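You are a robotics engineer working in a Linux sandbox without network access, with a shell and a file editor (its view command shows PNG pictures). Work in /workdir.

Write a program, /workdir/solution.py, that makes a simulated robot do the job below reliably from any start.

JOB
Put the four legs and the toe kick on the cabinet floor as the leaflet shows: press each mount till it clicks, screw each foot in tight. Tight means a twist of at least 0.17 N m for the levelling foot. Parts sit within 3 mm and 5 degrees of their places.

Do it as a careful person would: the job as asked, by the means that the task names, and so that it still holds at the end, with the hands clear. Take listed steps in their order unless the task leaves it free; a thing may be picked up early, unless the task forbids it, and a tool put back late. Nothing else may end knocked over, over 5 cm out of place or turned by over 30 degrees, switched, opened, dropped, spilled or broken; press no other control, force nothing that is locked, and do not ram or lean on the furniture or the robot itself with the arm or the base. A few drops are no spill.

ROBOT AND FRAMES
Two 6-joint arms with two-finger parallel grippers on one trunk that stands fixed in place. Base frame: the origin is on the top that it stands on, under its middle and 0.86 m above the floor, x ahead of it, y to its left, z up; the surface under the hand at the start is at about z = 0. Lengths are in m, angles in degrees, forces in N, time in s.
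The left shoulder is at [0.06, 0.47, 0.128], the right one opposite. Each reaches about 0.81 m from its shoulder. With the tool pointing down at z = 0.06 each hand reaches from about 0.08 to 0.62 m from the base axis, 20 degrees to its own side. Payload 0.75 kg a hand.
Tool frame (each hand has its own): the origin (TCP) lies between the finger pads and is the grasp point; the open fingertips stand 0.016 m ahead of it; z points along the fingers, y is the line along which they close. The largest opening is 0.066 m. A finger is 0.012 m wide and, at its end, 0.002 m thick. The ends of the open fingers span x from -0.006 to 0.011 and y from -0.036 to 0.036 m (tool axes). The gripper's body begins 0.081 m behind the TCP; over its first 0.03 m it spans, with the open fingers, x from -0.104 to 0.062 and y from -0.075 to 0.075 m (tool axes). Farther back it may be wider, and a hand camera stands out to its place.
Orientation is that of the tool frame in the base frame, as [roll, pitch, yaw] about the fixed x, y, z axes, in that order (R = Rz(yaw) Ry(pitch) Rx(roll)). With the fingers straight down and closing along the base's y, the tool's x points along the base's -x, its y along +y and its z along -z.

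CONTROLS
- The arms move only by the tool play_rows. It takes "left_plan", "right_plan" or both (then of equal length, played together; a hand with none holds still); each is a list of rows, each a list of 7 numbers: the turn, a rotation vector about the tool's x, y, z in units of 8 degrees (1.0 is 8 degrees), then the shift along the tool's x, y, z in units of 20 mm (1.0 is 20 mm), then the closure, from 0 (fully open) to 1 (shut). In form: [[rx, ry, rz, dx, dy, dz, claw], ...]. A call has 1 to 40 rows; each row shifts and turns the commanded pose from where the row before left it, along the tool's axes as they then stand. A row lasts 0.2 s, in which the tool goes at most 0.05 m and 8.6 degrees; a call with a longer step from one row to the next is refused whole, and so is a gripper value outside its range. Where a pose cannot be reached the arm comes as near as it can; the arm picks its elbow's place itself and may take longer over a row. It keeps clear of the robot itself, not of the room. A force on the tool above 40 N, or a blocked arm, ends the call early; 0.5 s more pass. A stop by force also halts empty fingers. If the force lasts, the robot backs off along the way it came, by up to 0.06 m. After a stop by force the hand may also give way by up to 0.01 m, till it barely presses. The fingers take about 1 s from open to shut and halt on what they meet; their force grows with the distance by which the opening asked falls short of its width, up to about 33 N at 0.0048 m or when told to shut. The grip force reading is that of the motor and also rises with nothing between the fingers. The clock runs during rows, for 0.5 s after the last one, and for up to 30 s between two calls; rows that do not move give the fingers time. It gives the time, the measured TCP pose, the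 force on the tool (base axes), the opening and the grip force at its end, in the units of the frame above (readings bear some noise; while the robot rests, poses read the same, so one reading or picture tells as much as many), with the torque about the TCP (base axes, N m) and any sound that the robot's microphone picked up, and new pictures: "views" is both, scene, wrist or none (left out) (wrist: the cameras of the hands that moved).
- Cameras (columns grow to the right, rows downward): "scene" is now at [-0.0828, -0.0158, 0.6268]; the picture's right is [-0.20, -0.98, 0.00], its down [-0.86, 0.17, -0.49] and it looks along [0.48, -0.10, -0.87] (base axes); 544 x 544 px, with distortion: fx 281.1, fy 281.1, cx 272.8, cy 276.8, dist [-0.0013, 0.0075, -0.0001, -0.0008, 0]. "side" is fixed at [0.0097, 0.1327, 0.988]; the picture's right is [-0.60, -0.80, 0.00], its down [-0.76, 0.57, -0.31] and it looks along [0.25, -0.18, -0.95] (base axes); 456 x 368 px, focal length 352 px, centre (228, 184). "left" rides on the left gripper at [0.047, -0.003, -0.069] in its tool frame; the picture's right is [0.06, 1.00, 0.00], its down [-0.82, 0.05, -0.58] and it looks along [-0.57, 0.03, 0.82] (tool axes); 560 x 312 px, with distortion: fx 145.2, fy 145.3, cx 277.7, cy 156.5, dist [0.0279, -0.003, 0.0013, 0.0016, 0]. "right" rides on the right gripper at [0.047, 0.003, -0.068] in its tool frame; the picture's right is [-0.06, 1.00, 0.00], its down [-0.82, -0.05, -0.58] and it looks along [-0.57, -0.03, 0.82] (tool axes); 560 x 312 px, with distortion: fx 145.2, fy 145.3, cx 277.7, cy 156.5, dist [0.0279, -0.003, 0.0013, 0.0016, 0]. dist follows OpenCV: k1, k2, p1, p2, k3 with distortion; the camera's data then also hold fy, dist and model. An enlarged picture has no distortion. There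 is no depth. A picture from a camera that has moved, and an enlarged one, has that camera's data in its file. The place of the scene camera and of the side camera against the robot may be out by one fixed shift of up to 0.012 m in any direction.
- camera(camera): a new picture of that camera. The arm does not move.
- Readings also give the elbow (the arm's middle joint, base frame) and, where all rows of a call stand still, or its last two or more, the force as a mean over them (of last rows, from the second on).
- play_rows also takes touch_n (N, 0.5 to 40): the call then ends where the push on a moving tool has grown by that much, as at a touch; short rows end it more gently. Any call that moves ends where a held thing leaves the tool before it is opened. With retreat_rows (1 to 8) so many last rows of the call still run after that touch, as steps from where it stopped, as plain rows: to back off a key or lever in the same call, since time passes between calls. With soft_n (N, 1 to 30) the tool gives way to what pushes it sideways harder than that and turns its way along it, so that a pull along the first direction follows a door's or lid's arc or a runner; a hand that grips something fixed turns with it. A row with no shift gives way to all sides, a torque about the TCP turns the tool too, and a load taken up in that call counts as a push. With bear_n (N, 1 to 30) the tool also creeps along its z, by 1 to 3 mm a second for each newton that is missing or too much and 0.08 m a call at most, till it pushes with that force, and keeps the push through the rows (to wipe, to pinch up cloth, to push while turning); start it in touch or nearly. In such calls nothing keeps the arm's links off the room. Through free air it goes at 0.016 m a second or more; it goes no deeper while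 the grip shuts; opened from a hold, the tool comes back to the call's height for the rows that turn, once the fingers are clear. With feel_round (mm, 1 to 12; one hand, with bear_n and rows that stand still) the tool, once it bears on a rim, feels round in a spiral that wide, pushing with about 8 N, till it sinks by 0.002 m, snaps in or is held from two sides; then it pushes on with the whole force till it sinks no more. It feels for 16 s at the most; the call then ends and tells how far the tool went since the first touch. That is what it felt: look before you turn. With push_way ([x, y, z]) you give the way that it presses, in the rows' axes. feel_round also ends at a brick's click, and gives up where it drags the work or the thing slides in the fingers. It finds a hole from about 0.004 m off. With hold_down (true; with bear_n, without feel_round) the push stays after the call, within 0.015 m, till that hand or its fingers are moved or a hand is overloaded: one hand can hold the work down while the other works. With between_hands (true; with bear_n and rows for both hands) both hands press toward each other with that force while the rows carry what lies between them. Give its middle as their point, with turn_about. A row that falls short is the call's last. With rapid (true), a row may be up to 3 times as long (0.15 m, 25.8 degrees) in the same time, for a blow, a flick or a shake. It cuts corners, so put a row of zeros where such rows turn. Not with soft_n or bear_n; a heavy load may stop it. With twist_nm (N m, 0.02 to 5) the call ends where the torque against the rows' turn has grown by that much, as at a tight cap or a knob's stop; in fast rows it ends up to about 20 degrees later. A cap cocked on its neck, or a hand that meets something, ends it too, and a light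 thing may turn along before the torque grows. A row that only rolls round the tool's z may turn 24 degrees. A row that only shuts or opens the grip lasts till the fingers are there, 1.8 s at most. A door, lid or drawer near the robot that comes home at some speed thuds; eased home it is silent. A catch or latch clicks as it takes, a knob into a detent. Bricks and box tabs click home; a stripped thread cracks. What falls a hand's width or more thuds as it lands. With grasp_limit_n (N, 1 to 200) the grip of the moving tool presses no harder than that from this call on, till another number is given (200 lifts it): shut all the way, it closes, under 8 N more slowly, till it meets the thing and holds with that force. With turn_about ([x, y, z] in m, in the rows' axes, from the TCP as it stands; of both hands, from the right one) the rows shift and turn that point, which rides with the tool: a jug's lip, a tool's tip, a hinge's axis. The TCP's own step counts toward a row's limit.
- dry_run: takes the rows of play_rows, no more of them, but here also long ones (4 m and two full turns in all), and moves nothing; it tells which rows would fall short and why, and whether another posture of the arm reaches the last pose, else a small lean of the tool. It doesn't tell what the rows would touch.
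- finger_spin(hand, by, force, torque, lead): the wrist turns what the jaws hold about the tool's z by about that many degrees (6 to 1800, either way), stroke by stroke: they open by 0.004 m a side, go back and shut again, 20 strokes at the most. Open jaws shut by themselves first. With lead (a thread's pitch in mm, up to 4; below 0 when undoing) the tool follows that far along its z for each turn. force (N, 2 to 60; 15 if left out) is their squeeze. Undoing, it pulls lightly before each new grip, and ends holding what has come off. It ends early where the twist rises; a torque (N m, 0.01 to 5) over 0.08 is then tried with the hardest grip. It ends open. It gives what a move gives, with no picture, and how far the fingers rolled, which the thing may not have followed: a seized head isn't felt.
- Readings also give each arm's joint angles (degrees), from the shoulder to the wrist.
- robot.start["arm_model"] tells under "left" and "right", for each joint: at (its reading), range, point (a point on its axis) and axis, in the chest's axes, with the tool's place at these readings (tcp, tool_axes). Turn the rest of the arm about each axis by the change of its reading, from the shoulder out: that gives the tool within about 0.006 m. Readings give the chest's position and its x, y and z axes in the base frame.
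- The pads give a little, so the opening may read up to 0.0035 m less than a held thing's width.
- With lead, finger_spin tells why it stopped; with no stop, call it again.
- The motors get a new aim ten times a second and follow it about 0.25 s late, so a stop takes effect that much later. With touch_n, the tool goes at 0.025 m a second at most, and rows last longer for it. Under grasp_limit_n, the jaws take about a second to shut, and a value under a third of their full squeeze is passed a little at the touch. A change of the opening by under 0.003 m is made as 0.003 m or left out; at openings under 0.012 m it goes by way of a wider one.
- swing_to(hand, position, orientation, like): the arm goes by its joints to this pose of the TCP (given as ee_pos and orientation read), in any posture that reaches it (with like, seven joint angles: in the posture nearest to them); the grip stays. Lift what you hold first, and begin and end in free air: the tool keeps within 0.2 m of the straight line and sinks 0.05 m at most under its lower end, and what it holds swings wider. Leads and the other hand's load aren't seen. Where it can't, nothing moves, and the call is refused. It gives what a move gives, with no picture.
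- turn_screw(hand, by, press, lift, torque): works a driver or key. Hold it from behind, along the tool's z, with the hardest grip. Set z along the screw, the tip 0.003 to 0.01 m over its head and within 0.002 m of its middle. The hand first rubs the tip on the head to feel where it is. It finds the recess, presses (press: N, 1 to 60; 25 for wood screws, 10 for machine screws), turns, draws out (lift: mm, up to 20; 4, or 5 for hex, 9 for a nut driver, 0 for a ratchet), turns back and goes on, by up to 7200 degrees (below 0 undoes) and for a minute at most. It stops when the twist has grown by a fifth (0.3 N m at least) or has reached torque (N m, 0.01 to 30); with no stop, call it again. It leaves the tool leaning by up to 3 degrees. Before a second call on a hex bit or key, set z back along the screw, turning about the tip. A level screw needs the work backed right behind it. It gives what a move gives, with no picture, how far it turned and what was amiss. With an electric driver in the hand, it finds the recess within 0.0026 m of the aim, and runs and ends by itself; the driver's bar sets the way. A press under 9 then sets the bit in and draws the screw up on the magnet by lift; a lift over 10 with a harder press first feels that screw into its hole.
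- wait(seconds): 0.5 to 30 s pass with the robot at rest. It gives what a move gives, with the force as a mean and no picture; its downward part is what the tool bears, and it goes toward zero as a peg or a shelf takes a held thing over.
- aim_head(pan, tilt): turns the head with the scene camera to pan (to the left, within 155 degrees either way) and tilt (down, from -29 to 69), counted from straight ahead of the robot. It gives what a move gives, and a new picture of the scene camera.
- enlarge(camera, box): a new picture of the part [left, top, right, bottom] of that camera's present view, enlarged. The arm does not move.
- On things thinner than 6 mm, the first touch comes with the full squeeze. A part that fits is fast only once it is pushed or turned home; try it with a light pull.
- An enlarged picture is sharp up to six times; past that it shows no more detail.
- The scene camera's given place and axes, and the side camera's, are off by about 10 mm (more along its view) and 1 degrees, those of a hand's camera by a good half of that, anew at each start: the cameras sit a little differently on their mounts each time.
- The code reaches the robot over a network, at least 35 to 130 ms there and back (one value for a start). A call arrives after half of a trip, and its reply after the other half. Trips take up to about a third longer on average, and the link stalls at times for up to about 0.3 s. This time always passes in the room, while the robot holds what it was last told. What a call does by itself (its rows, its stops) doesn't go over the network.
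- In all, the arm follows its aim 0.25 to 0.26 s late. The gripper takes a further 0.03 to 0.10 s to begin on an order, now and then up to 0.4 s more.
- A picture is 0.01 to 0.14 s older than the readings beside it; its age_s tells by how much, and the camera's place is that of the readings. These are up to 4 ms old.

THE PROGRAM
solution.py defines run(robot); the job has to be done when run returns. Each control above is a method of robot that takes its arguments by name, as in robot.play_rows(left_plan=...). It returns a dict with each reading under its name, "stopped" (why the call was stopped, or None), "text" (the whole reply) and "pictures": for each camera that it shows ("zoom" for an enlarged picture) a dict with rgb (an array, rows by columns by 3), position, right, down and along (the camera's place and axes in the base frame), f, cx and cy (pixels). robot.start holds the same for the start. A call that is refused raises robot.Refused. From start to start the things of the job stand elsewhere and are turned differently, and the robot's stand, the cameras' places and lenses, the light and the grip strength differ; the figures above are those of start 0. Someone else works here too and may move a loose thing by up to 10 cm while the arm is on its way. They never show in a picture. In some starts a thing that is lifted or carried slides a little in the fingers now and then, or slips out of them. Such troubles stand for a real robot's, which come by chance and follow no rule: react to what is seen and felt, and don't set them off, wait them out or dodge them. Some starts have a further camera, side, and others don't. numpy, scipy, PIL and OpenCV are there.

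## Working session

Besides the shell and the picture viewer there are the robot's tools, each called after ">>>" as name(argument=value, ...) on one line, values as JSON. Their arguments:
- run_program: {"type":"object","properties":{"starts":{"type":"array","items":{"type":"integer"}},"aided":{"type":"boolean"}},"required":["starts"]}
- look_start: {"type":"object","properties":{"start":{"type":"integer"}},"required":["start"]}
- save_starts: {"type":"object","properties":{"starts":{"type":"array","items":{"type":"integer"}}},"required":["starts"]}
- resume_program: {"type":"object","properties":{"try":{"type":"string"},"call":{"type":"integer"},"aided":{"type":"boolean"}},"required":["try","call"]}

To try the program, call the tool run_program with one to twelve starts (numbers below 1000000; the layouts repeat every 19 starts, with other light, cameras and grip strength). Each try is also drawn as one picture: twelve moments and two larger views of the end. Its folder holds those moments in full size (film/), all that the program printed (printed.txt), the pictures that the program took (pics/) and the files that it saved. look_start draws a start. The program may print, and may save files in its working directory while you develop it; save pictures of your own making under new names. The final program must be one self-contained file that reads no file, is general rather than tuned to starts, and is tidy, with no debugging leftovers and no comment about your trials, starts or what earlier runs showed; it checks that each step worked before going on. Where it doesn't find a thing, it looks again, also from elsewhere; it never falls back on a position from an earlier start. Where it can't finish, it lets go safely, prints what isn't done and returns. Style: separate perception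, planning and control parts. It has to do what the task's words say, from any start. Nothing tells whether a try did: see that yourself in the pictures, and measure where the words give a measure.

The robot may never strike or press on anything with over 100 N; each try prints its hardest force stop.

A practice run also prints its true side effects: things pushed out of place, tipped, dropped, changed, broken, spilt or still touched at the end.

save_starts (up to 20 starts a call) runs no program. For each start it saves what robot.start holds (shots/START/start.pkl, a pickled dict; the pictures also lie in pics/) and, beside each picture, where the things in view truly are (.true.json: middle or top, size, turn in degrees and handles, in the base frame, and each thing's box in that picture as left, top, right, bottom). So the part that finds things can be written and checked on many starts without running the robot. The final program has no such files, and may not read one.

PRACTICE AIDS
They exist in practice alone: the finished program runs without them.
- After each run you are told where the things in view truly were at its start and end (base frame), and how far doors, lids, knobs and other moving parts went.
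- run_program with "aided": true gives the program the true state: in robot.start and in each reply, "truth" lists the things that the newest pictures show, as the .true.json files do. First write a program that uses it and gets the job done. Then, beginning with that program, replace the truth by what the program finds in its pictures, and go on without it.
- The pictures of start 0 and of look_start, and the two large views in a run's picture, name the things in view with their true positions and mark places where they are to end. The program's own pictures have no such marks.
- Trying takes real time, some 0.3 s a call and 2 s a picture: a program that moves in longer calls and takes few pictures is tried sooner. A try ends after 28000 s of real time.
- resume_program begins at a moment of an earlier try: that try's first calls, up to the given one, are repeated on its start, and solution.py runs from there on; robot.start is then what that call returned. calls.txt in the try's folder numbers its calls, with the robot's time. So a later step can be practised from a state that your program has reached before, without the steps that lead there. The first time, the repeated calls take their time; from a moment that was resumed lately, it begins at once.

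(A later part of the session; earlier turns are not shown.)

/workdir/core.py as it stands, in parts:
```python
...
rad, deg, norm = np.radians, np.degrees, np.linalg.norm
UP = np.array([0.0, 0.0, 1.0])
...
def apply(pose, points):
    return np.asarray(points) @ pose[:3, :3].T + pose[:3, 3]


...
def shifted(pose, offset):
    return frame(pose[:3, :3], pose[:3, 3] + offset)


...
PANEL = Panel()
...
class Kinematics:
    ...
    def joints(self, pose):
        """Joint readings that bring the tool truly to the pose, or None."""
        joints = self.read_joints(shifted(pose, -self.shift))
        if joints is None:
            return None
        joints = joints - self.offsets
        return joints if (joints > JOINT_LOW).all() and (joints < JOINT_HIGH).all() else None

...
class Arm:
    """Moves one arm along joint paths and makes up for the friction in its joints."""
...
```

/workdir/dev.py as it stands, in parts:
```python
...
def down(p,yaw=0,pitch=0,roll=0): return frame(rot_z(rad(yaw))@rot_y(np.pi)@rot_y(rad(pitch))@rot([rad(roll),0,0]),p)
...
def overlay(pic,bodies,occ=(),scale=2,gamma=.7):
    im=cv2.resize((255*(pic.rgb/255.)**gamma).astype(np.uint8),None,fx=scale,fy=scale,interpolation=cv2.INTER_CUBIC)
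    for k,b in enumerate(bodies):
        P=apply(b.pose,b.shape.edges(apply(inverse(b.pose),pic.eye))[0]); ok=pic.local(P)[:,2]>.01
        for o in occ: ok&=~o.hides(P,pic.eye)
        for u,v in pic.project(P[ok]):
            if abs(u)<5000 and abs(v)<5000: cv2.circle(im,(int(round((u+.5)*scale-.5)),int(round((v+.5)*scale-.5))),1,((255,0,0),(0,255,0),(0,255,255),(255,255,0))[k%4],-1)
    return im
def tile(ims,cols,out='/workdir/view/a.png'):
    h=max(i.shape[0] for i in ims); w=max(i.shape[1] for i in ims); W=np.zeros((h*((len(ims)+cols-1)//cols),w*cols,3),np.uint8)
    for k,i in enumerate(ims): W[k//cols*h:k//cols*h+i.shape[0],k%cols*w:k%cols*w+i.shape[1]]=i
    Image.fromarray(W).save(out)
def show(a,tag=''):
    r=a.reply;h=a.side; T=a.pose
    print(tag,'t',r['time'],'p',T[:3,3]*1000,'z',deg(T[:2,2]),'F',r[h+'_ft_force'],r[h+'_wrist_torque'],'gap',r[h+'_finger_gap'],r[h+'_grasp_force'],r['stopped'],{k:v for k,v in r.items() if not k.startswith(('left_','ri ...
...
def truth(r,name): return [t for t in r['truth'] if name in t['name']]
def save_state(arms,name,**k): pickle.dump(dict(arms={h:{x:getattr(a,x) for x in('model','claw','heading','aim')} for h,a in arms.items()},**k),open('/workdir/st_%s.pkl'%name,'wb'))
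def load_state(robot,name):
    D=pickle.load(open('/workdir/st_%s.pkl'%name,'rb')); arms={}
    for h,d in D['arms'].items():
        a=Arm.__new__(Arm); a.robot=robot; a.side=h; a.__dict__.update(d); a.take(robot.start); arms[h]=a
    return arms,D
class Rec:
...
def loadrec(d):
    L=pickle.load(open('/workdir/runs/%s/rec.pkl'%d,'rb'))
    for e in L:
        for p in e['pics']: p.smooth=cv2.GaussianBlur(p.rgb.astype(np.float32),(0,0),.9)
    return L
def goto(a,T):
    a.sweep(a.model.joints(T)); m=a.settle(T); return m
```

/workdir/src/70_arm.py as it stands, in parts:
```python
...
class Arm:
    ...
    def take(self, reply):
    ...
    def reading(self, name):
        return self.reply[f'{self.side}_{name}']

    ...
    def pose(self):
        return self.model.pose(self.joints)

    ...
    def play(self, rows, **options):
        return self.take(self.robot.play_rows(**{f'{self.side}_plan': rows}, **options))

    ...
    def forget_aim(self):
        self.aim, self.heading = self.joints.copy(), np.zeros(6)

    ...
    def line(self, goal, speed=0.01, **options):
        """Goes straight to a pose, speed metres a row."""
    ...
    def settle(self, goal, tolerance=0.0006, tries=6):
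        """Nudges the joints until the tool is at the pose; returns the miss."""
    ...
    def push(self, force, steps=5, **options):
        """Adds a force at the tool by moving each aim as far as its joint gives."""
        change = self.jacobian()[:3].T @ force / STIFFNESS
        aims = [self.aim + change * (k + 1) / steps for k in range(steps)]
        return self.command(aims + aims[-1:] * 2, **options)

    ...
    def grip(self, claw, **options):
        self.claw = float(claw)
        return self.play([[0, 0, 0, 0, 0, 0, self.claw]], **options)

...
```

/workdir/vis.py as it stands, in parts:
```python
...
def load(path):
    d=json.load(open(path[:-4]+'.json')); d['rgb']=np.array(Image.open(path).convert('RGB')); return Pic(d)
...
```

>>> resume_program(try="010_start11", call=91, aided=true)

```text
start 11: the program ran to its end; ended at 141 s after 24 calls; force stops 0; side effects: none; picture: runs/011_start11/film.png
truly, at the start (base frame, m): cabinet floor panel middle [0.291, 0.06, 0.023], turned -90.0 degrees; leg tube middle [0.297, 0.234, 0.054], turned -9.0 degrees; leg tube middle [0.364, -0.138, 0.054], turned -1.0 degrees; leg tube middle [0.342, 0.32, 0.054], turned -77.0 degrees; leg tube middle [0.402, -0.204, 0.054], turned -52.0 degrees; toe kick middle [0.462, 0.06, 0.054], turned -90.0 degrees; leg mount middle [0.171, 0.257, 0.034], turned -13.0 degrees; levelling foot middle [0.419, 0.257, 0.032], turned -90.0 degrees; leg mount middle [0.203, -0.137, 0.035], turned -90.0 degrees; levelling foot middle [0.419, -0.137, 0.032], turned -90.0 degrees; leg mount middle [0.257, 0.318, 0.035], turned -90.0 degrees; levelling foot middle [0.473, 0.318, 0.032], turned -90.0 degrees; leg mount middle [0.191, -0.257, 0.024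], turned -153.0 degrees; levelling foot middle [0.473, -0.198, 0.032], turned -90.0 degrees; plinth legs kit board middle [0.335, 0.06, 0.018], turned -90.0 degrees; plinth legs leaflet middle [0.621, 0.054, 0.133], turned -90.0 degrees
truly, at the end (base frame, m): cabinet floor panel middle [0.291, 0.06, 0.023], turned -90.0 degrees; leg tube middle [0.297, 0.234, 0.054], turned -9.0 degrees; leg tube middle [0.364, -0.138, 0.054], turned -1.0 degrees; leg tube middle [0.342, 0.32, 0.054], turned -77.0 degrees; leg tube middle [0.402, -0.204, 0.054], turned -52.0 degrees; toe kick middle [0.462, 0.06, 0.054], turned -90.0 degrees; leg mount middle [0.171, 0.257, 0.034], turned -13.0 degrees; levelling foot middle [0.419, 0.257, 0.032], turned -90.0 degrees; leg mount middle [0.211, -0.04, 0.041], turned -105.0 degrees; levelling foot middle [0.419, -0.137, 0.032], turned -90.0 degrees; leg mount middle [0.257, 0.318, 0.035], turned -90.0 degrees; levelling foot middle [0.473, 0.318, 0.032], turned -90.0 degrees; leg mount middle [0.191, -0.258, 0.024], turned -153.0 degrees; levelling foot middle [0.473, -0.198, 0.032], turned -90.0 degrees; plinth legs kit board middle [0.335, 0.06, 0.018], turned -90.0 degrees; bored cabinet door middle [0.325, 0.65, 0.01], turned -90.0 degrees
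[211. -40.  70.]
z0 t 118.5 p [210.28 -41.41  68.2 ] z [ 0.06 -0.03] F [1.6, 6.9, 0.8] [-0.09, 0.08, -0.13] gap 0.0375 32.8 None 
z-0.003 t 119.5 p [211.08 -39.5   63.91] z [-0.05 -0.6 ] F [-3.3, -9.8, 2.0] [-0.01, -0.01, 0.08] gap 0.0375 33.1 None 
z-0.006 t 120.5 p [210.86 -39.93  62.88] z [-0.58  0.01] F [3.4, 10.4, -1.2] [-0.09, -0.03, -0.05] gap 0.0375 33.0 None 
z-0.009 t 121.5 p [211.05 -40.31  61.82] z [0.26 0.2 ] F [3.8, 8.0, -1.3] [0.1, 0.02, 0.08] gap 0.0375 32.9 None 
z-0.013 t 123.0 p [210.45 -40.11  59.72] z [0.12 0.05] F [-1.3, -3.6, 5.7] [-0.23, -0.14, -0.02] gap 0.0375 32.5 None 
F5 t 124.8 p [210.44 -39.81  59.42] z [0.12 0.19] F [-0.6, -2.5, 10.4] [-0.01, -0.23, 0.03] gap 0.0375 33.2 None 
    [0.43, 0.36, 10.92] [-0.12  1.38  0.91  0.19 -0.09 -0.03]
F10 t 126.5 p [210.44 -39.81  59.22] z [0.12 0.19] F [0.7, 1.3, 16.0] [-0.24, 0.03, 0.09] gap 0.0375 33.0 None 
    [1.53, 1.41, 15.51] [-0.12  1.86  1.24  0.19 -0.05 -0.03]
F15 t 128.1 p [210.54 -39.91  59.02] z [0.12 0.19] F [0.6, -1.4, 17.7] [0.06, -0.19, 0.06] gap 0.0375 32.2 None 
    [0.97, -0.51, 18.8] [-0.1   2.34  1.56  0.19 -0.01 -0.02]
F20 t 129.7 p [210.74 -40.12  58.42] z [0.04 0.26] F [1.7, 2.5, 24.9] [-0.15, -0.15, 0.02] gap 0.0375 33.2 None {'heard': 'snap'}
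    [1.97, 3.38, 24.61] [-0.03  2.84  1.78  0.1   0.16  0.1 ]
F25 t 131.3 p [210.74 -40.12  58.42] z [0.04 0.26] F [2.6, 3.1, 29.0] [-0.14, -0.07, 0.11] gap 0.0375 32.6 None 
    [1.85, 2.93, 28.19] [-0.03  3.33  2.13  0.09  0.17  0.1 ]
F30 t 133.0 p [210.53 -40.02  57.81] z [-0.03  0.33] F [1.9, 2.9, 29.7] [-0.08, -0.11, 0.06] gap 0.0377 32.6 None 
    [2.24, 4.12, 29.79] [-0.01  3.79  2.39 -0.01  0.32  0.15]
F35 t 134.6 p [210.43 -40.12  56.91] z [-0.03  0.33] F [1.8, 5.7, 32.1] [-0.14, -0.08, 0.07] gap 0.0377 32.8 None 
    [2.82, 5.33, 32.36] [-0.02  4.24  2.63 -0.03  0.49  0.05]
rel t 136.9 p [210.43 -40.12  56.81] z [-0.1   0.25] F [2.3, 2.8, 3.8] [0.01, -0.05, 0.05] gap 0.0375 33.2 None 
open t 138.1 p [210.04 -40.53  56.61] z [-0.17  0.18] F [1.6, 2.8, 1.7] [0.07, -0.09, 0.11] gap 0.0655 0.1 None 
up t 140.4 p [211.32 -40.25 111.55] z [ 0.1  -0.19] F [-0.1, 0.8, -3.8] [0.08, 0.03, -0.08] gap 0.0655 0.1 None
```

```bash
cd /workdir
cat > solution.py <<'E'
import sys; sys.path.insert(0,'/workdir')
from dev import *
def run(robot):
    A,D=load_state(robot,'m2'); a=A['right']; Tp=D['Tp']; rec=Rec()
    G=down([.364,-.138,.086],50)
    a.line(shifted(a.pose,[0,0,.05]),.02)
    print(goto(a,shifted(G,[0,0,.07]))); a.line(shifted(G,[0,0,.035])); show(a,'hover'); print(a.settle(shifted(G,[0,0,.035]))); rec(a,'hover')
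    a.line(G,.006); show(a,'down'); print(a.settle(G,.001)); rec(a,'down')
    a.grip(1); show(a,'grip'); rec(a,'grip')
    a.line(shifted(G,[0,0,.09])); show(a,'up'); rec(a,'up')
    H=apply(Tp,PANEL.HOLES[2]); G=down(np.r_[H[:2],.0605+.072],45)
    print(H,goto(a,shifted(G,[0,0,.04]))); a.line(shifted(G,[0,0,.006])); print(a.settle(shifted(G,[0,0,.006]))); show(a,'over'); rec(a,'over')
    save_state(A,'t1',Tp=Tp,G=G)
    for z in (0,-.004,-.008,-.012,-.016,-.020,-.024):
        a.line(shifted(G,[0,0,z]),.002); show(a,'z%g'%z)
    rec(a,'in')
    for i in range(5):
        a.push(-5*UP,3); show(a,'F%d'%(5*i+5)); print('   ',a.reading('mean force'),deg(a.aim-a.joints))
    rec(a,'pressed')
    a.push(25*UP); show(a,'rel'); a.grip(0); show(a,'open'); rec(a,'open'); a.line(shifted(G,[0,0,.03])); show(a,'up'); rec(a,'up')
    save_state(A,'t2',Tp=Tp)
E
```

```text
(no output)
```

>>> resume_program(try="011_start11", call=115, aided=true)

```text
start 11: the program crashed; ended at 200 s after 55 calls; force stops 1, the hardest at 40 N; side effects: plinth leg2 is still touched; picture: runs/012_start11/film.png
truly, at the start (base frame, m): cabinet floor panel middle [0.291, 0.06, 0.023], turned -90.0 degrees; leg tube middle [0.297, 0.234, 0.054], turned -9.0 degrees; leg tube middle [0.364, -0.138, 0.054], turned -1.0 degrees; leg tube middle [0.342, 0.32, 0.054], turned -77.0 degrees; leg tube middle [0.402, -0.204, 0.054], turned -52.0 degrees; toe kick middle [0.462, 0.06, 0.054], turned -90.0 degrees; leg mount middle [0.171, 0.257, 0.034], turned -13.0 degrees; levelling foot middle [0.419, 0.257, 0.032], turned -90.0 degrees; leg mount middle [0.203, -0.137, 0.035], turned -90.0 degrees; levelling foot middle [0.419, -0.137, 0.032], turned -90.0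 degrees; leg mount middle [0.257, 0.318, 0.035], turned -90.0 degrees; levelling foot middle [0.473, 0.318, 0.032], turned -90.0 degrees; leg mount middle [0.191, -0.257, 0.024], turned -153.0 degrees; levelling foot middle [0.473, -0.198, 0.032], turned -90.0 degrees; plinth legs kit board middle [0.335, 0.06, 0.018], turned -90.0 degrees; plinth legs leaflet middle [0.621, 0.054, 0.133], turned -90.0 degrees
truly, at the end (base frame, m): cabinet floor panel middle [0.291, 0.06, 0.023], turned -90.0 degrees; leg tube middle [0.297, 0.234, 0.054], turned -9.0 degrees; leg tube middle [0.211, -0.04, 0.078], turned -8.0 degrees; leg tube middle [0.342, 0.32, 0.054], turned -77.0 degrees; leg tube middle [0.402, -0.204, 0.054], turned -52.0 degrees; toe kick middle [0.462, 0.06, 0.054], turned -90.0 degrees; leg mount middle [0.171, 0.257, 0.034], turned -13.0 degrees; levelling foot middle [0.419, 0.257, 0.032], turned -90.0 degrees; leg mount middle [0.211, -0.04, 0.041], turned -105.0 degrees; levelling foot middle [0.419, -0.137, 0.032], turned -90.0 degrees; leg mount middle [0.257, 0.318, 0.035], turned -90.0 degrees; levelling foot middle [0.473, 0.318, 0.032], turned -90.0 degrees; leg mount middle [0.191, -0.258, 0.024], turned -153.0 degrees; levelling foot middle [0.473, -0.198, 0.032], turned -90.0 degrees; plinth legs kit board middle [0.335, 0.06, 0.018], turned -90.0 degrees; bored cabinet door middle [0.325, 0.65, 0.01], turned -90.0 degrees
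7 p [210.96 -39.72 130.33] z [0.02 0.16] F [-0.7, -0.4, 6.3] [-0.11, -0.06, 0.02] gap 0.0285 33.0 None 
z-0.008 t 185.1 p [210.95 -39.62 127.93] z [0.08 0.38] F [2.2, 5.1, 11.9] [-0.29, 0.04, 0.1] gap 0.0285 33.4 None 
z-0.012 t 186.8 p [211.44 -39.33 125.64] z [0.27 0.74] F [0.6, 3.2, 15.3] [-0.33, 0.04, -0.07] gap 0.0285 33.0 None 
z-0.016 t 188.6 p [211.83 -38.83 121.84] z [0.28 0.6 ] F [1.2, 0.9, 18.1] [-0.17, 0.09, 0.12] gap 0.0285 32.6 None 
z-0.02 t 190.4 p [212.01 -38.85 114.74] z [0.06 0.67] F [0.8, 2.6, 21.4] [-0.27, -0.01, 0.11] gap 0.0285 33.4 None 
z-0.024 t 192.1 p [212.01 -38.55 111.15] z [0.15 0.32] F [2.3, 4.6, 22.6] [-0.06, 0.07, -0.09] gap 0.0285 33.1 None 
F5 t 193.9 p [211.71 -38.74 110.96] z [0.43 0.33] F [0.3, 3.6, 26.5] [-0.05, 0.0, -0.03] gap 0.0285 32.9 None 
    [1.36, 2.33, 26.32] [ 0.17  3.09  1.82 -0.25 -0.11  0.09]
F10 t 195.6 p [211.01 -39.24 110.07] z [0.44 0.05] F [0.7, 0.6, 28.2] [0.12, -0.13, 0.09] gap 0.0285 33.1 None 
    [-0.33, -0.62, 28.16] [ 0.06  3.5   2.14 -0.11 -0.23 -0.05]
F15 t 197.2 p [210.61 -39.64 108.27] z [ 0.37 -0.02] F [0.8, 1.2, 31.9] [0.01, 0.09, 0.1] gap 0.0285 32.8 None 
    [1.61, 1.96, 32.0] [ 0.05  3.94  2.24 -0.11  0.01  0.05]
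F20 t 198.8 p [210.61 -39.64 108.17] z [ 0.52 -0.01] F [0.1, -3.0, 35.6] [0.28, -0.1, 0.12] gap 0.0285 33.2 None 
    [0.59, -1.44, 35.39] [-0.01  4.46  2.54  0.06  0.1  -0.04]
F25 t 200.0 p [210.51 -39.74 108.37] z [ 0.52 -0.01] F [-0.3, 1.9, 1.0] [-0.11, 0.07, 0.03] gap 0.0285 33.0 stopped in row 3 (right hand): the force on the tool passed its limit at 40 N (the readings are from after the stop); the commanded pose is now the measured one {'stops so far': '1, the hardest at 40 N', 'stopped in row 3 (right hand)': 'the force on the tool passed its limit at 40 N (the readings are from after the stop); the commanded pose is now the measured one'}
Traceback (most recent call last):
  File "solution.py", line 18, in run
    a.push(-5*UP,3); show(a,'F%d'%(5*i+5)); print('   ',a.reading('mean force'),deg(a.aim-a.joints))
                                                        ~~~~~~~~~^^^^^^^^^^^^^^
  File "/workdir/core.py", line 471, in reading
    return self.reply[f'{self.side}_{name}']
           ~~~~~~~~~~^^^^^^^^^^^^^^^^^^^^^^^
KeyError: 'right_mean force'
```

```bash
cd /workdir && head -12 runs/012_start11/printed.txt | cut -c1-200; cat > v1.py <<'E'
from dev import *
import sys
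L=loadrec(sys.argv[1]); D=pickle.load(open('st_cal11.pkl','rb'))
ims=[]
for e in L:
    if e['tag'] in sys.argv[2:]:
        for p in e['pics']: ims.append(overlay(p,[],scale=1.3))
tile(ims,2)
E
python v1.py 012_start11 hover over in; tail -22 runs/012_start11/calls.txt | tr '\n' ';'
```

```text
0.00039397470357281395
hover t 150.2 p [ 361.46 -137.89  119.62] z [-0.41 -0.25] F [1.4, 1.6, 3.2] [-0.08, 0.0, 0.09] gap 0.0655 0.1 None 
0.0005482166023209593
down t 156.6 p [ 366.63 -139.08   85.19] z [ 0.35 -0.2 ] F [1.9, 1.2, 3.0] [0.0, 0.09, 0.0] gap 0.0655 0.1 None 
0.000939887420829506
grip t 162.3 p [ 363.14 -137.28   87.19] z [0.39 0.02] F [0.7, 1.0, 1.0] [-0.03, -0.03, -0.06] gap 0.0288 32.7 None 
up t 165.2 p [ 360.91 -138.13  173.47] z [-0.68 -0.31] F [-1.6, -0.6, -5.0] [0.01, -0.12, 0.04] gap 0.0288 33.2 None 
[ 0.21 -0.04  0.03] 0.0009125653958073533
0.0005918687917030195
over t 180.8 p [210.58 -40.31 138.21] z [-0.12  0.15] F [1.3, 3.0, -3.1] [-0.08, 0.06, -0.06] gap 0.0285 32.9 None 
z0 t 182.5 p [211.27 -40.81 131.43] z [ 0.11 -0.18] F [0.8, 0.5, 2.2] [-0.05, 0.07, 0.04] gap 0.0285 33.1 None 
z-0.004 t 183.7 p [210.96 -39.72 130.33] z [0.02 0.16] F [-0.7, -0.4, 6.3] [-0.11, -0.06, 0.02] gap 0.0285 33.0 None 
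149 175.7 s play_rows;150 176.7 s play_rows;151 177.7 s play_rows;152 178.8 s play_rows;153 179.8 s play_rows;154 180.8 s play_rows;155 180.9 s enlarge;156 181.0 s enlarge;157 182.5 s play_rows;158 183.7 s play_rows;159 185.1 s play_rows;160 186.8 s play_rows;161 188.6 s play_rows;162 190.4 s play_rows;163 192.1 s play_rows;164 192.2 s enlarge;165 192.3 s enlarge;166 193.9 s play_rows;167 195.6 s play_rows;168 197.2 s play_rows;169 198.8 s play_rows;170 200.0 s play_rows;
```

View /workdir/view/a.png

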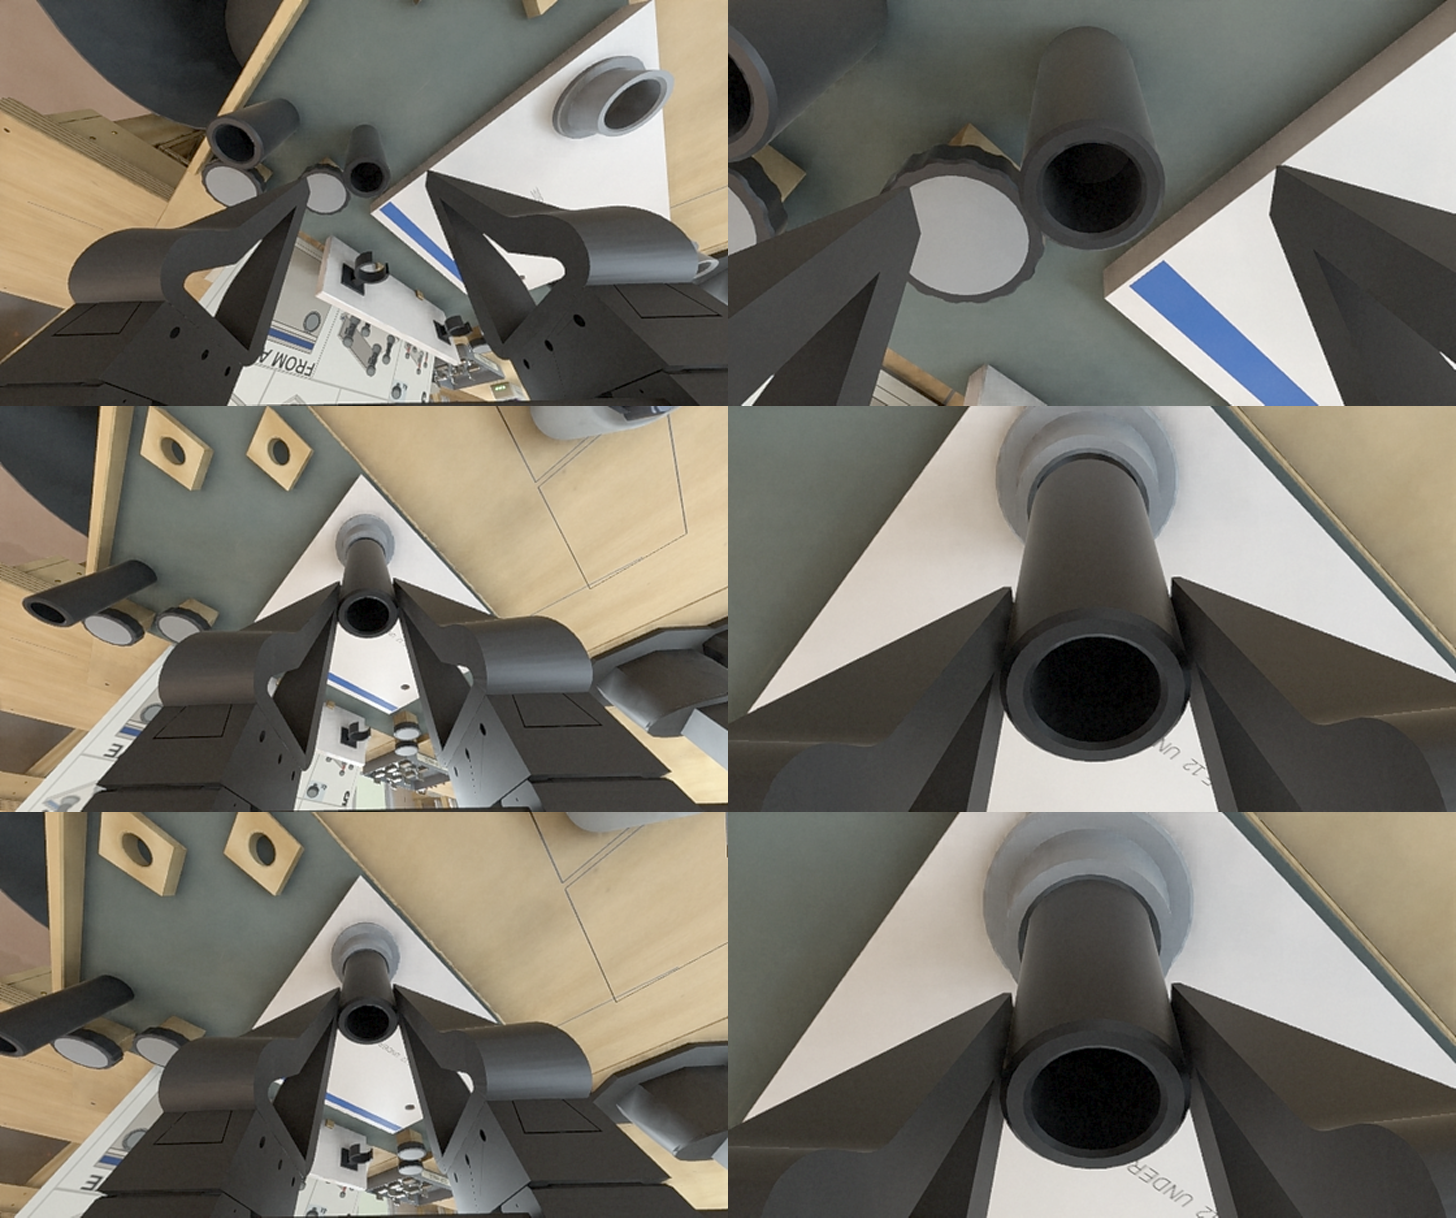

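```bash
cd /workdir
cat > solution.py <<'E'
import sys; sys.path.insert(0,'/workdir')
from dev import *
def run(robot):
    A,D=load_state(robot,'t1'); a=A['right']; Tp=D['Tp']; rec=Rec(); a.forget_aim(); a.grip(0)
    G=down([.419,-.137,.054],35)
    a.line(shifted(a.pose,[0,0,.07]),.02); rec(a,'tube')
    print(goto(a,shifted(G,[0,0,.11]))); a.line(shifted(G,[0,0,.035])); show(a,'hover'); print(a.settle(shifted(G,[0,0,.035]))); rec(a,'hover')
    a.line(G,.006); show(a,'down'); print(a.settle(G,.001)); rec(a,'down')
    a.grip(1); show(a,'grip'); rec(a,'grip')
    a.line(shifted(G,[0,0,.14])); show(a,'up'); rec(a,'up')
    H=apply(Tp,PANEL.HOLES[2]); G=down(np.r_[H[:2],.118+.032+.006],45)
    print(H,goto(a,shifted(G,[0,0,.04]))); a.line(shifted(G,[0,0,.006])); print(a.settle(shifted(G,[0,0,.006]))); show(a,'over'); rec(a,'over')
    save_state(A,'f1',Tp=Tp,G=G)
    for z in (0,-.004,-.008,-.012,-.016):
        a.line(shifted(G,[0,0,z]),.002); show(a,'z%g'%z)
        if a.pose[2,3]-G[2,3]-z>.003: break
    rec(a,'in'); save_state(A,'f2',Tp=Tp,G=G)
    for i in range(3):
        r=a.take(robot.finger_spin(hand='right',by=360,force=15,torque=.25,lead=3)); show(a,'spin'); print(truth(robot.camera(camera='right'),'foot')); rec(a,'spin%d'%i)
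E
```

```text
(no output)
```

>>> resume_program(try="012_start11", call=170, aided=true)

```text
start 11: the program ran to its end; ended at 449 s after 60 calls; force stops 1, the hardest at 40 N; side effects: none; picture: runs/013_start11/film.png
truly, at the start (base frame, m): cabinet floor panel middle [0.291, 0.06, 0.023], turned -90.0 degrees; leg tube middle [0.297, 0.234, 0.054], turned -9.0 degrees; leg tube middle [0.364, -0.138, 0.054], turned -1.0 degrees; leg tube middle [0.342, 0.32, 0.054], turned -77.0 degrees; leg tube middle [0.402, -0.204, 0.054], turned -52.0 degrees; toe kick middle [0.462, 0.06, 0.054], turned -90.0 degrees; leg mount middle [0.171, 0.257, 0.034], turned -13.0 degrees; levelling foot middle [0.419, 0.257, 0.032], turned -90.0 degrees; leg mount middle [0.203, -0.137, 0.035], turned -90.0 degrees; levelling foot middle [0.419, -0.137, 0.032], turned -90.0 degrees; leg mount middle [0.257, 0.318, 0.035], turned -90.0 degrees; levelling foot middle [0.473, 0.318, 0.032], turned -90.0 degrees; leg mount middle [0.191, -0.257, 0.024], turned -153.0 degrees; levelling foot middle [0.473, -0.198, 0.032], turned -90.0 degrees; plinth legs kit board middle [0.335, 0.06, 0.018], turned -90.0 degrees; plinth legs leaflet middle [0.621, 0.054, 0.133], turned -90.0 degrees
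truly, at the end (base frame, m): cabinet floor panel middle [0.292, 0.06, 0.023], turned -90.0 degrees; leg tube middle [0.297, 0.234, 0.054], turned -9.0 degrees; leg tube middle [0.212, -0.041, 0.078], turned 50.0 degrees; leg tube middle [0.342, 0.32, 0.054], turned -77.0 degrees; leg tube middle [0.402, -0.204, 0.054], turned -52.0 degrees; toe kick middle [0.462, 0.06, 0.054], turned -90.0 degrees; leg mount middle [0.171, 0.257, 0.034], turned -13.0 degrees; levelling foot middle [0.419, 0.257, 0.032], turned -90.0 degrees; leg mount middle [0.212, -0.041, 0.041], turned -105.0 degrees; levelling foot middle [0.212, -0.041, 0.122], turned 157.0 degrees; leg mount middle [0.257, 0.318, 0.035], turned -90.0 degrees; levelling foot middle [0.473, 0.318, 0.032], turned -90.0 degrees; leg mount middle [0.191, -0.258, 0.024], turned -153.0 degrees; levelling foot middle [0.473, -0.198, 0.032], turned -90.0 degrees; plinth legs kit board middle [0.335, 0.06, 0.018], turned -90.0 degrees; bored cabinet door middle [0.325, 0.65, 0.01], turned -90.0 degrees
 248.9 p [212.09 -40.8  145.31] z [0.01 0.59] F [2.2, 3.7, 14.3] [-0.4, 0.12, -0.01] gap 0.05 33.3 None {'stops so far': '1, the hardest at 40 N'}
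spin t 317.9 p [213.29 -40.63 145.44] z [-1.53 -0.08] F [1.8, 2.7, 0.9] [-0.07, 0.06, 0.07] gap 0.066 0.1 None {'stops so far': '1, the hardest at 40 N', 'fingers rolled': 210.0, 'strokes': 6}
[{'name': 'levelling foot', 'centre': [0.419, 0.257, 0.032], 'size': [0.052, 0.052, 0.032], 'yaw': -90.0, 'tilt': 0, 'foot_top_z': [0.016, 0.048]}, {'name': 'levelling foot', 'centre': [0.212, -0.041, 0.122], 'size': [0.052, 0.052, 0.032], 'yaw': 71.0, 'tilt': 0, 'foot_top_z': [0.106, 0.138]}, {'name': 'levelling foot', 'centre': [0.473, 0.318, 0.032], 'size': [0.052, 0.052, 0.032], 'yaw': -90.0, 'tilt': 0, 'foot_top_z': [0.016, 0.048]}, {'name': 'levelling foot', 'centre': [0.473, -0.198, 0.032], 'size': [0.052, 0.052, 0.032], 'yaw': -90.0, 'tilt': 0, 'foot_top_z': [0.016, 0.048]}]
spin t 380.9 p [215.18 -40.94 140.84] z [-1.81 -0.24] F [0.6, 3.4, 1.4] [0.09, 0.03, 0.03] gap 0.066 0.0 None {'stops so far': '1, the hardest at 40 N', 'fingers rolled': 169.0, 'strokes': 4}
[{'name': 'levelling foot', 'centre': [0.419, 0.257, 0.032], 'size': [0.052, 0.052, 0.032], 'yaw': -90.0, 'tilt': 0, 'foot_top_z': [0.016, 0.048]}, {'name': 'levelling foot', 'centre': [0.212, -0.041, 0.122], 'size': [0.052, 0.052, 0.032], 'yaw': -96.0, 'tilt': 0, 'foot_top_z': [0.106, 0.138]}, {'name': 'levelling foot', 'centre': [0.473, 0.318, 0.032], 'size': [0.052, 0.052, 0.032], 'yaw': -90.0, 'tilt': 0, 'foot_top_z': [0.016, 0.048]}, {'name': 'levelling foot', 'centre': [0.473, -0.198, 0.032], 'size': [0.052, 0.052, 0.032], 'yaw': -90.0, 'tilt': 0, 'foot_top_z': [0.016, 0.048]}]
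spin t 448.6 p [215.17 -40.06 139.9 ] z [-2.5  -0.27] F [-0.6, -2.1, 1.3] [0.07, -0.07, 0.09] gap 0.0655 0.0 None {'stops so far': '1, the hardest at 40 N', 'fingers rolled': 109.0, 'strokes': 4}
[{'name': 'levelling foot', 'centre': [0.419, 0.257, 0.032], 'size': [0.052, 0.052, 0.032], 'yaw': -90.0, 'tilt': 0, 'foot_top_z': [0.016, 0.048]}, {'name': 'levelling foot', 'centre': [0.212, -0.041, 0.122], 'size': [0.052, 0.052, 0.032], 'yaw': 157.0, 'tilt': 0, 'foot_top_z': [0.106, 0.138]}, {'name': 'levelling foot', 'centre': [0.473, 0.318, 0.032], 'size': [0.052, 0.052, 0.032], 'yaw': -90.0, 'tilt': 0, 'foot_top_z': [0.016, 0.048]}, {'name': 'levelling foot', 'centre': [0.473, -0.198, 0.032], 'size': [0.052, 0.052, 0.032], 'yaw': -90.0, 'tilt': 0, 'foot_top_z': [0.016, 0.048]}]
```

```bash
cd /workdir && grep -v "^\[{" runs/013_start11/printed.txt | cut -c1-170; python v1.py 013_start11 over in spin0 spin2; tail -24 runs/013_start11/calls.txt | tr '\n' ';'
```

```text
0.00020976943464170398
hover t 209.4 p [ 419.3  -138.19   88.71] z [ 0.12 -0.16] F [1.4, 1.2, 4.1] [-0.04, 0.08, 0.02] gap 0.0655 0.1 None {'stops so far': '1, the hardest at 40 N'}
0.0008263966837843826
down t 217.8 p [ 417.79 -134.38   56.43] z [0.02 0.3 ] F [1.0, 2.0, 3.0] [-0.09, 0.02, -0.06] gap 0.0655 0.0 None {'stops so far': '1, the hardest at 40 N'}
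0.0007426072624293618
grip t 224.9 p [ 419.77 -136.9    54.31] z [-0.39  0.48] F [0.8, -0.2, -0.7] [0.07, -0.1, 0.03] gap 0.05 32.5 None {'stops so far': '1, the hardest at 40 N'}
up t 228.8 p [ 419.86 -139.85  189.09] z [-0.12 -0.99] F [-9.3, -9.6, -4.1] [0.12, -0.04, 0.07] gap 0.05 32.8 None {'stops so far': '1, the hardest at 40 N'}
[ 0.21 -0.04  0.03] 0.0004648529050904741
0.0004953447690702559
over t 241.7 p [210.93 -39.55 161.81] z [0.03 0.15] F [0.2, 2.6, -2.5] [-0.09, 0.01, -0.08] gap 0.05 33.6 None {'stops so far': '1, the hardest at 40 N'}
z0 t 243.4 p [211.43 -41.47 155.91] z [-0.02 -0.19] F [-0.8, 1.9, 3.1] [-0.07, -0.05, 0.05] gap 0.05 33.4 None {'stops so far': '1, the hardest at 40 N'}
z-0.004 t 244.9 p [211.21 -39.27 153.7 ] z [-0.19  0.22] F [-1.1, 1.6, 5.1] [-0.13, 0.01, -0.06] gap 0.05 32.4 None {'stops so far': '1, the hardest at 40 N'}
z-0.008 t 246.3 p [211.41 -39.68 146.13] z [ 0.26 -0.18] F [-0.6, 4.5, 3.1] [-0.06, 0.11, 0.04] gap 0.05 33.0 None {'stops so far': '1, the hardest at 40 N'}
z-0.012 t 247.5 p [211.7  -39.48 145.63] z [ 0.33 -0.1 ] F [2.2, 6.6, 10.2] [-0.22, 0.07, 0.06] gap 0.05 33.2 None {'stops so far': '1, the hardest at 40 N'}
z-0.016 t 248.9 p [212.09 -40.8  145.31] z [0.01 0.59] F [2.2, 3.7, 14.3] [-0.4, 0.12, -0.01] gap 0.05 33.3 None {'stops so far': '1, the hardest at 40 N'}
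spin t 317.9 p [213.29 -40.63 145.44] z [-1.53 -0.08] F [1.8, 2.7, 0.9] [-0.07, 0.06, 0.07] gap 0.066 0.1 None {'stops so far': '1, the hardest at 40 N', 'fingers rolled'
spin t 380.9 p [215.18 -40.94 140.84] z [-1.81 -0.24] F [0.6, 3.4, 1.4] [0.09, 0.03, 0.03] gap 0.066 0.0 None {'stops so far': '1, the hardest at 40 N', 'fingers rolled':
spin t 448.6 p [215.17 -40.06 139.9 ] z [-2.5  -0.27] F [-0.6, -2.1, 1.3] [0.07, -0.07, 0.09] gap 0.0655 0.0 None {'stops so far': '1, the hardest at 40 N', 'fingers roll
207 239.7 s play_rows;208 240.7 s play_rows;209 241.7 s play_rows;210 241.8 s enlarge;211 242.0 s enlarge;212 243.4 s play_rows;213 244.9 s play_rows;214 246.3 s play_rows;215 247.5 s play_rows;216 248.9 s play_rows;217 249.0 s enlarge;218 249.2 s enlarge;219 317.9 s finger_spin;220 318.0 s camera;221 318.1 s enlarge;222 318.2 s enlarge;223 380.9 s finger_spin;224 381.1 s camera;225 381.2 s enlarge;226 381.3 s enlarge;227 448.6 s finger_spin;228 448.7 s camera;229 448.8 s enlarge;230 448.9 s enlarge;
```

View /workdir/view/a.png

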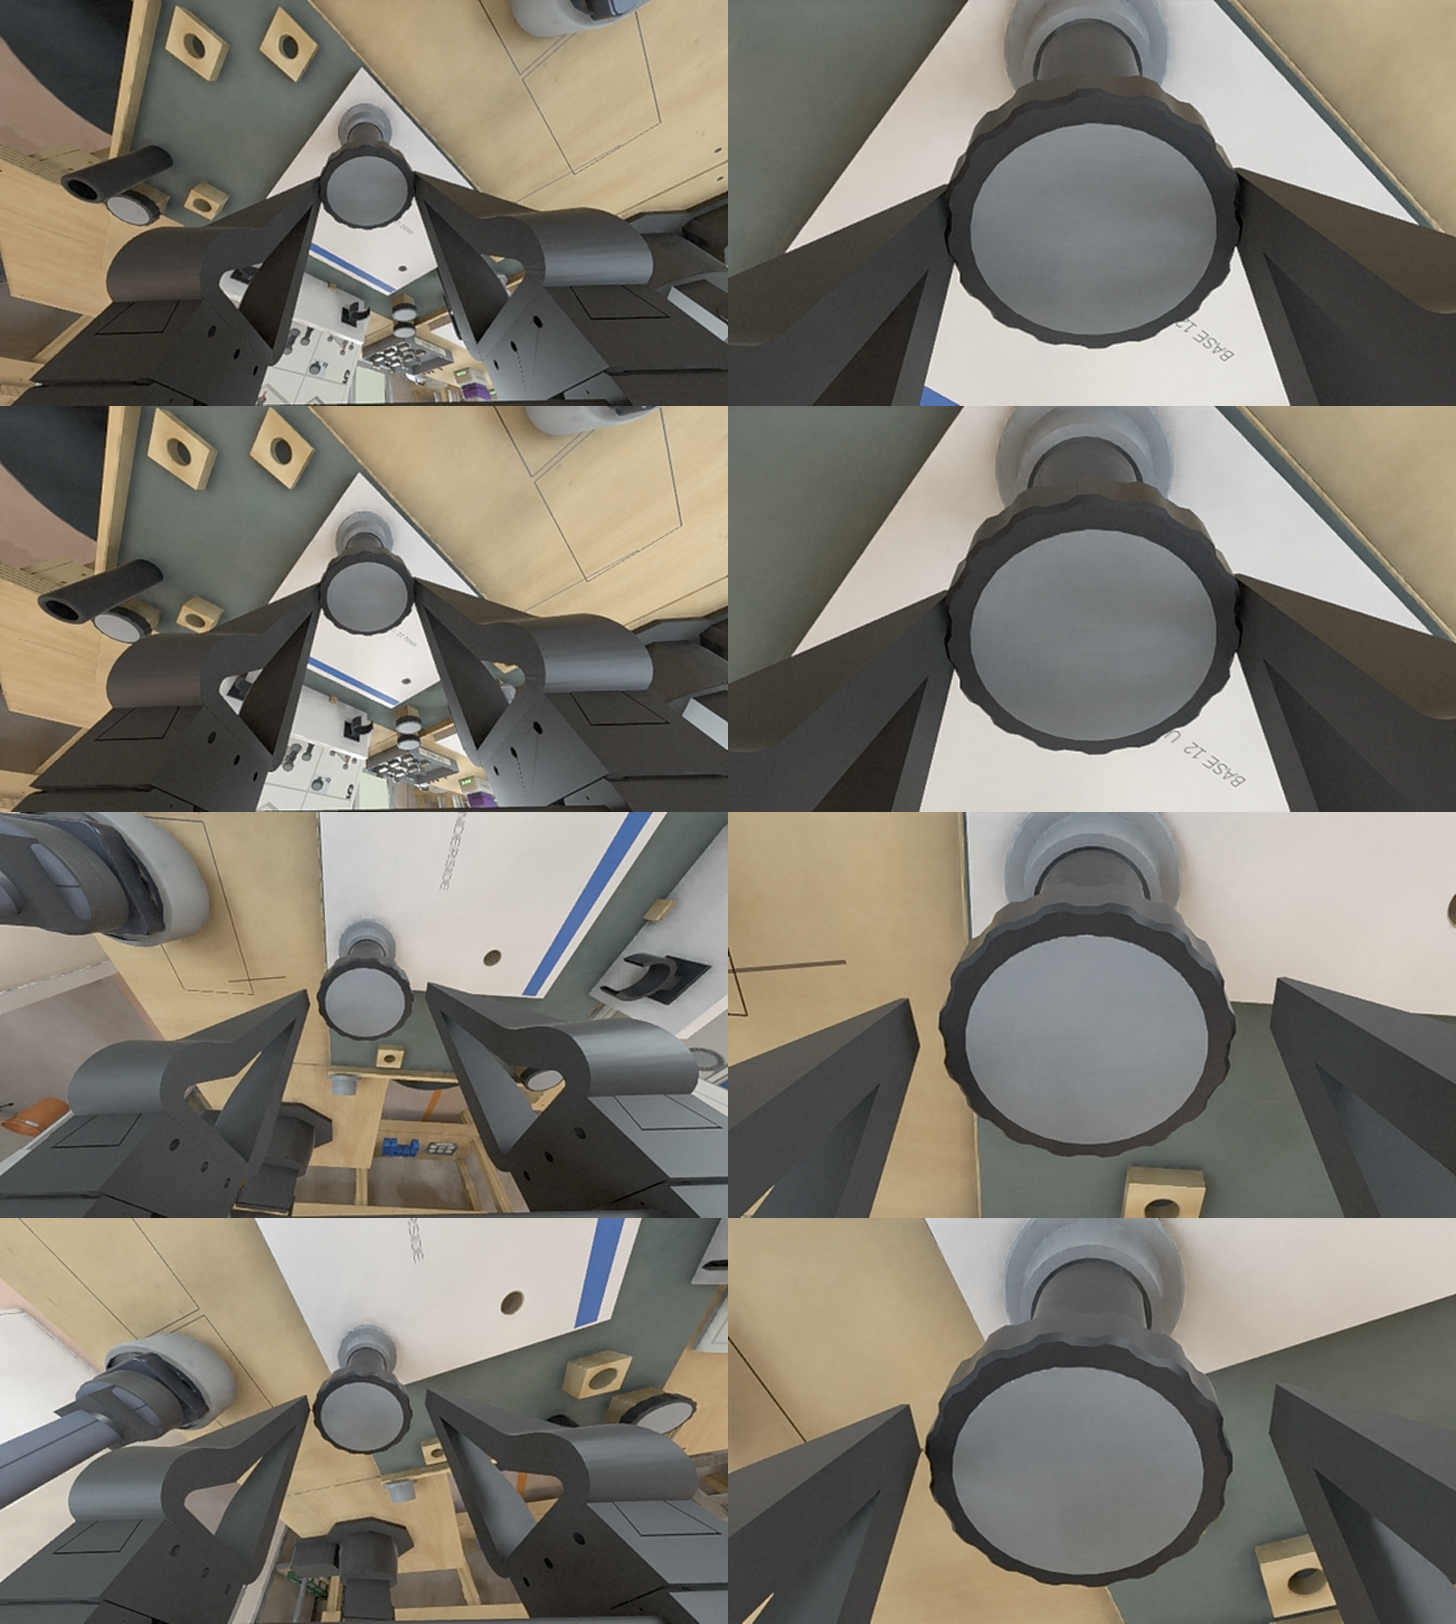

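```bash
cd /workdir && ls runs/013_start11/ runs/013_start11/film; cat > v2.py <<'E'
from dev import *
D=pickle.load(open('runs/007_start8/log.pkl','rb'))
import glob
print([f for f in glob.glob('view/*')]); print(glob.glob('runs/00[1-4]*/*.png')[:40])
E
python v2.py
```

```text
runs/013_start11/:
calls.txt
film
film.png
pics
printed.txt
rec.pkl
solution.py

runs/013_start11/film:
00_140s.png
01_149s.png
02_165s.png
03_174s.png
04_184s.png
05_194s.png
06_218s.png
07_232s.png
08_245s.png
09_318s.png
10_449s.png
11_449s.png
['view/a.png', 'view/all0.png', 'view/all1.png', 'view/b.png']
['runs/003_start0/film.png', 'runs/004_start0/film.png']
```

View /workdir/runs/013_start11/film.png

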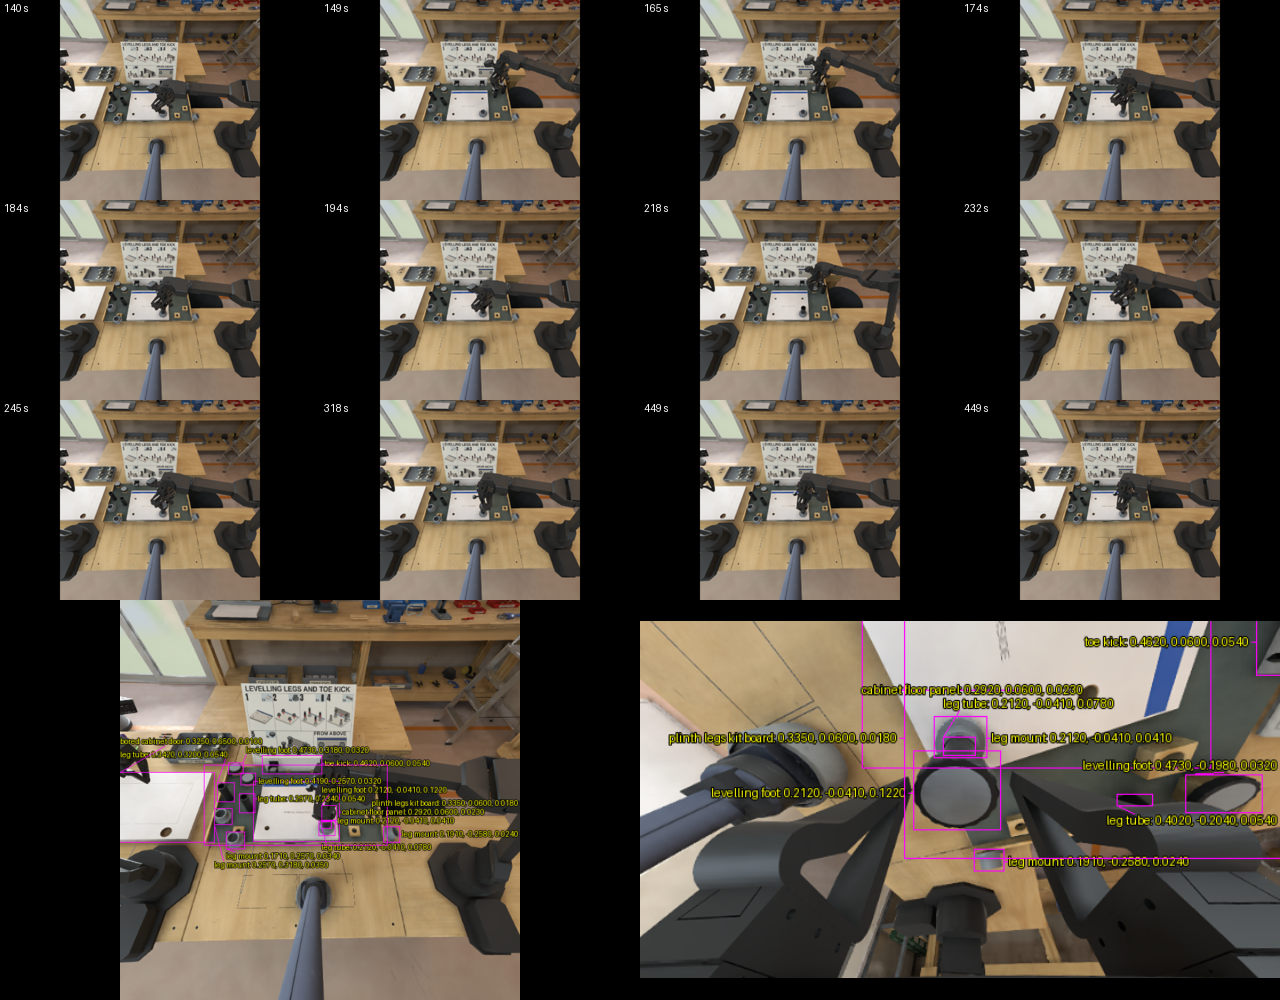

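```bash
cd /workdir && cat > solution.py <<'E'
import sys; sys.path.insert(0,'/workdir')
from dev import *
def run(robot):
    A,D=load_state(robot,'f2'); a=A['right']; Tp=D['Tp']; rec=Rec(); a.take(robot.wait(seconds=.5)); out=open('log.txt','w')
    a.push(8*UP)
    def state(tag):
        r=robot.camera(camera='right'); H=apply(Tp,PANEL.HOLES[2])
        n=lambda k:[(t['centre'][2],t['yaw']) for t in truth(r,k) if norm(np.array(t['centre'][:2])-H[:2])<.01]
        print(tag,'q6 %.1f lag %.2f'%(deg(a.joints[5]),deg(a.aim-a.joints)[5]),'tz',a.reading('wrist_torque')[2],'Fz',a.reading('ft_force')[2],'p',a.pose[:3,3]*1000,'gap',a.gap,n('foot'),n('tube'),n('mount'),a.reply.get('heard',''),file=out,flush=True)
    def roll(d):
        n=int(np.ceil(abs(d)/20)); a.play([[0,0,float(d/n/8),0,0,0,a.claw]]*n+[[0,0,0,0,0,0,a.claw]]*2); a.aim[5]+=rad(d)
    state('start')
    while deg(a.joints[5])<150:
        roll(15); state('turn')
    a.push(4*UP); a.grip(0); state('open'); roll(-300); state('back'); a.grip(1); state('shut')
    for i in range(14):
        roll(20); state('turn')
    a.grip(0); state('open')
    ims=[robot.enlarge(camera='scene',box=b)['pictures']['zoom']['rgb'] for b in ([165,150,255,240],[245,110,335,200],[255,262,345,352])]
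    tile(ims,3)
E
```

```text
(no output)
```

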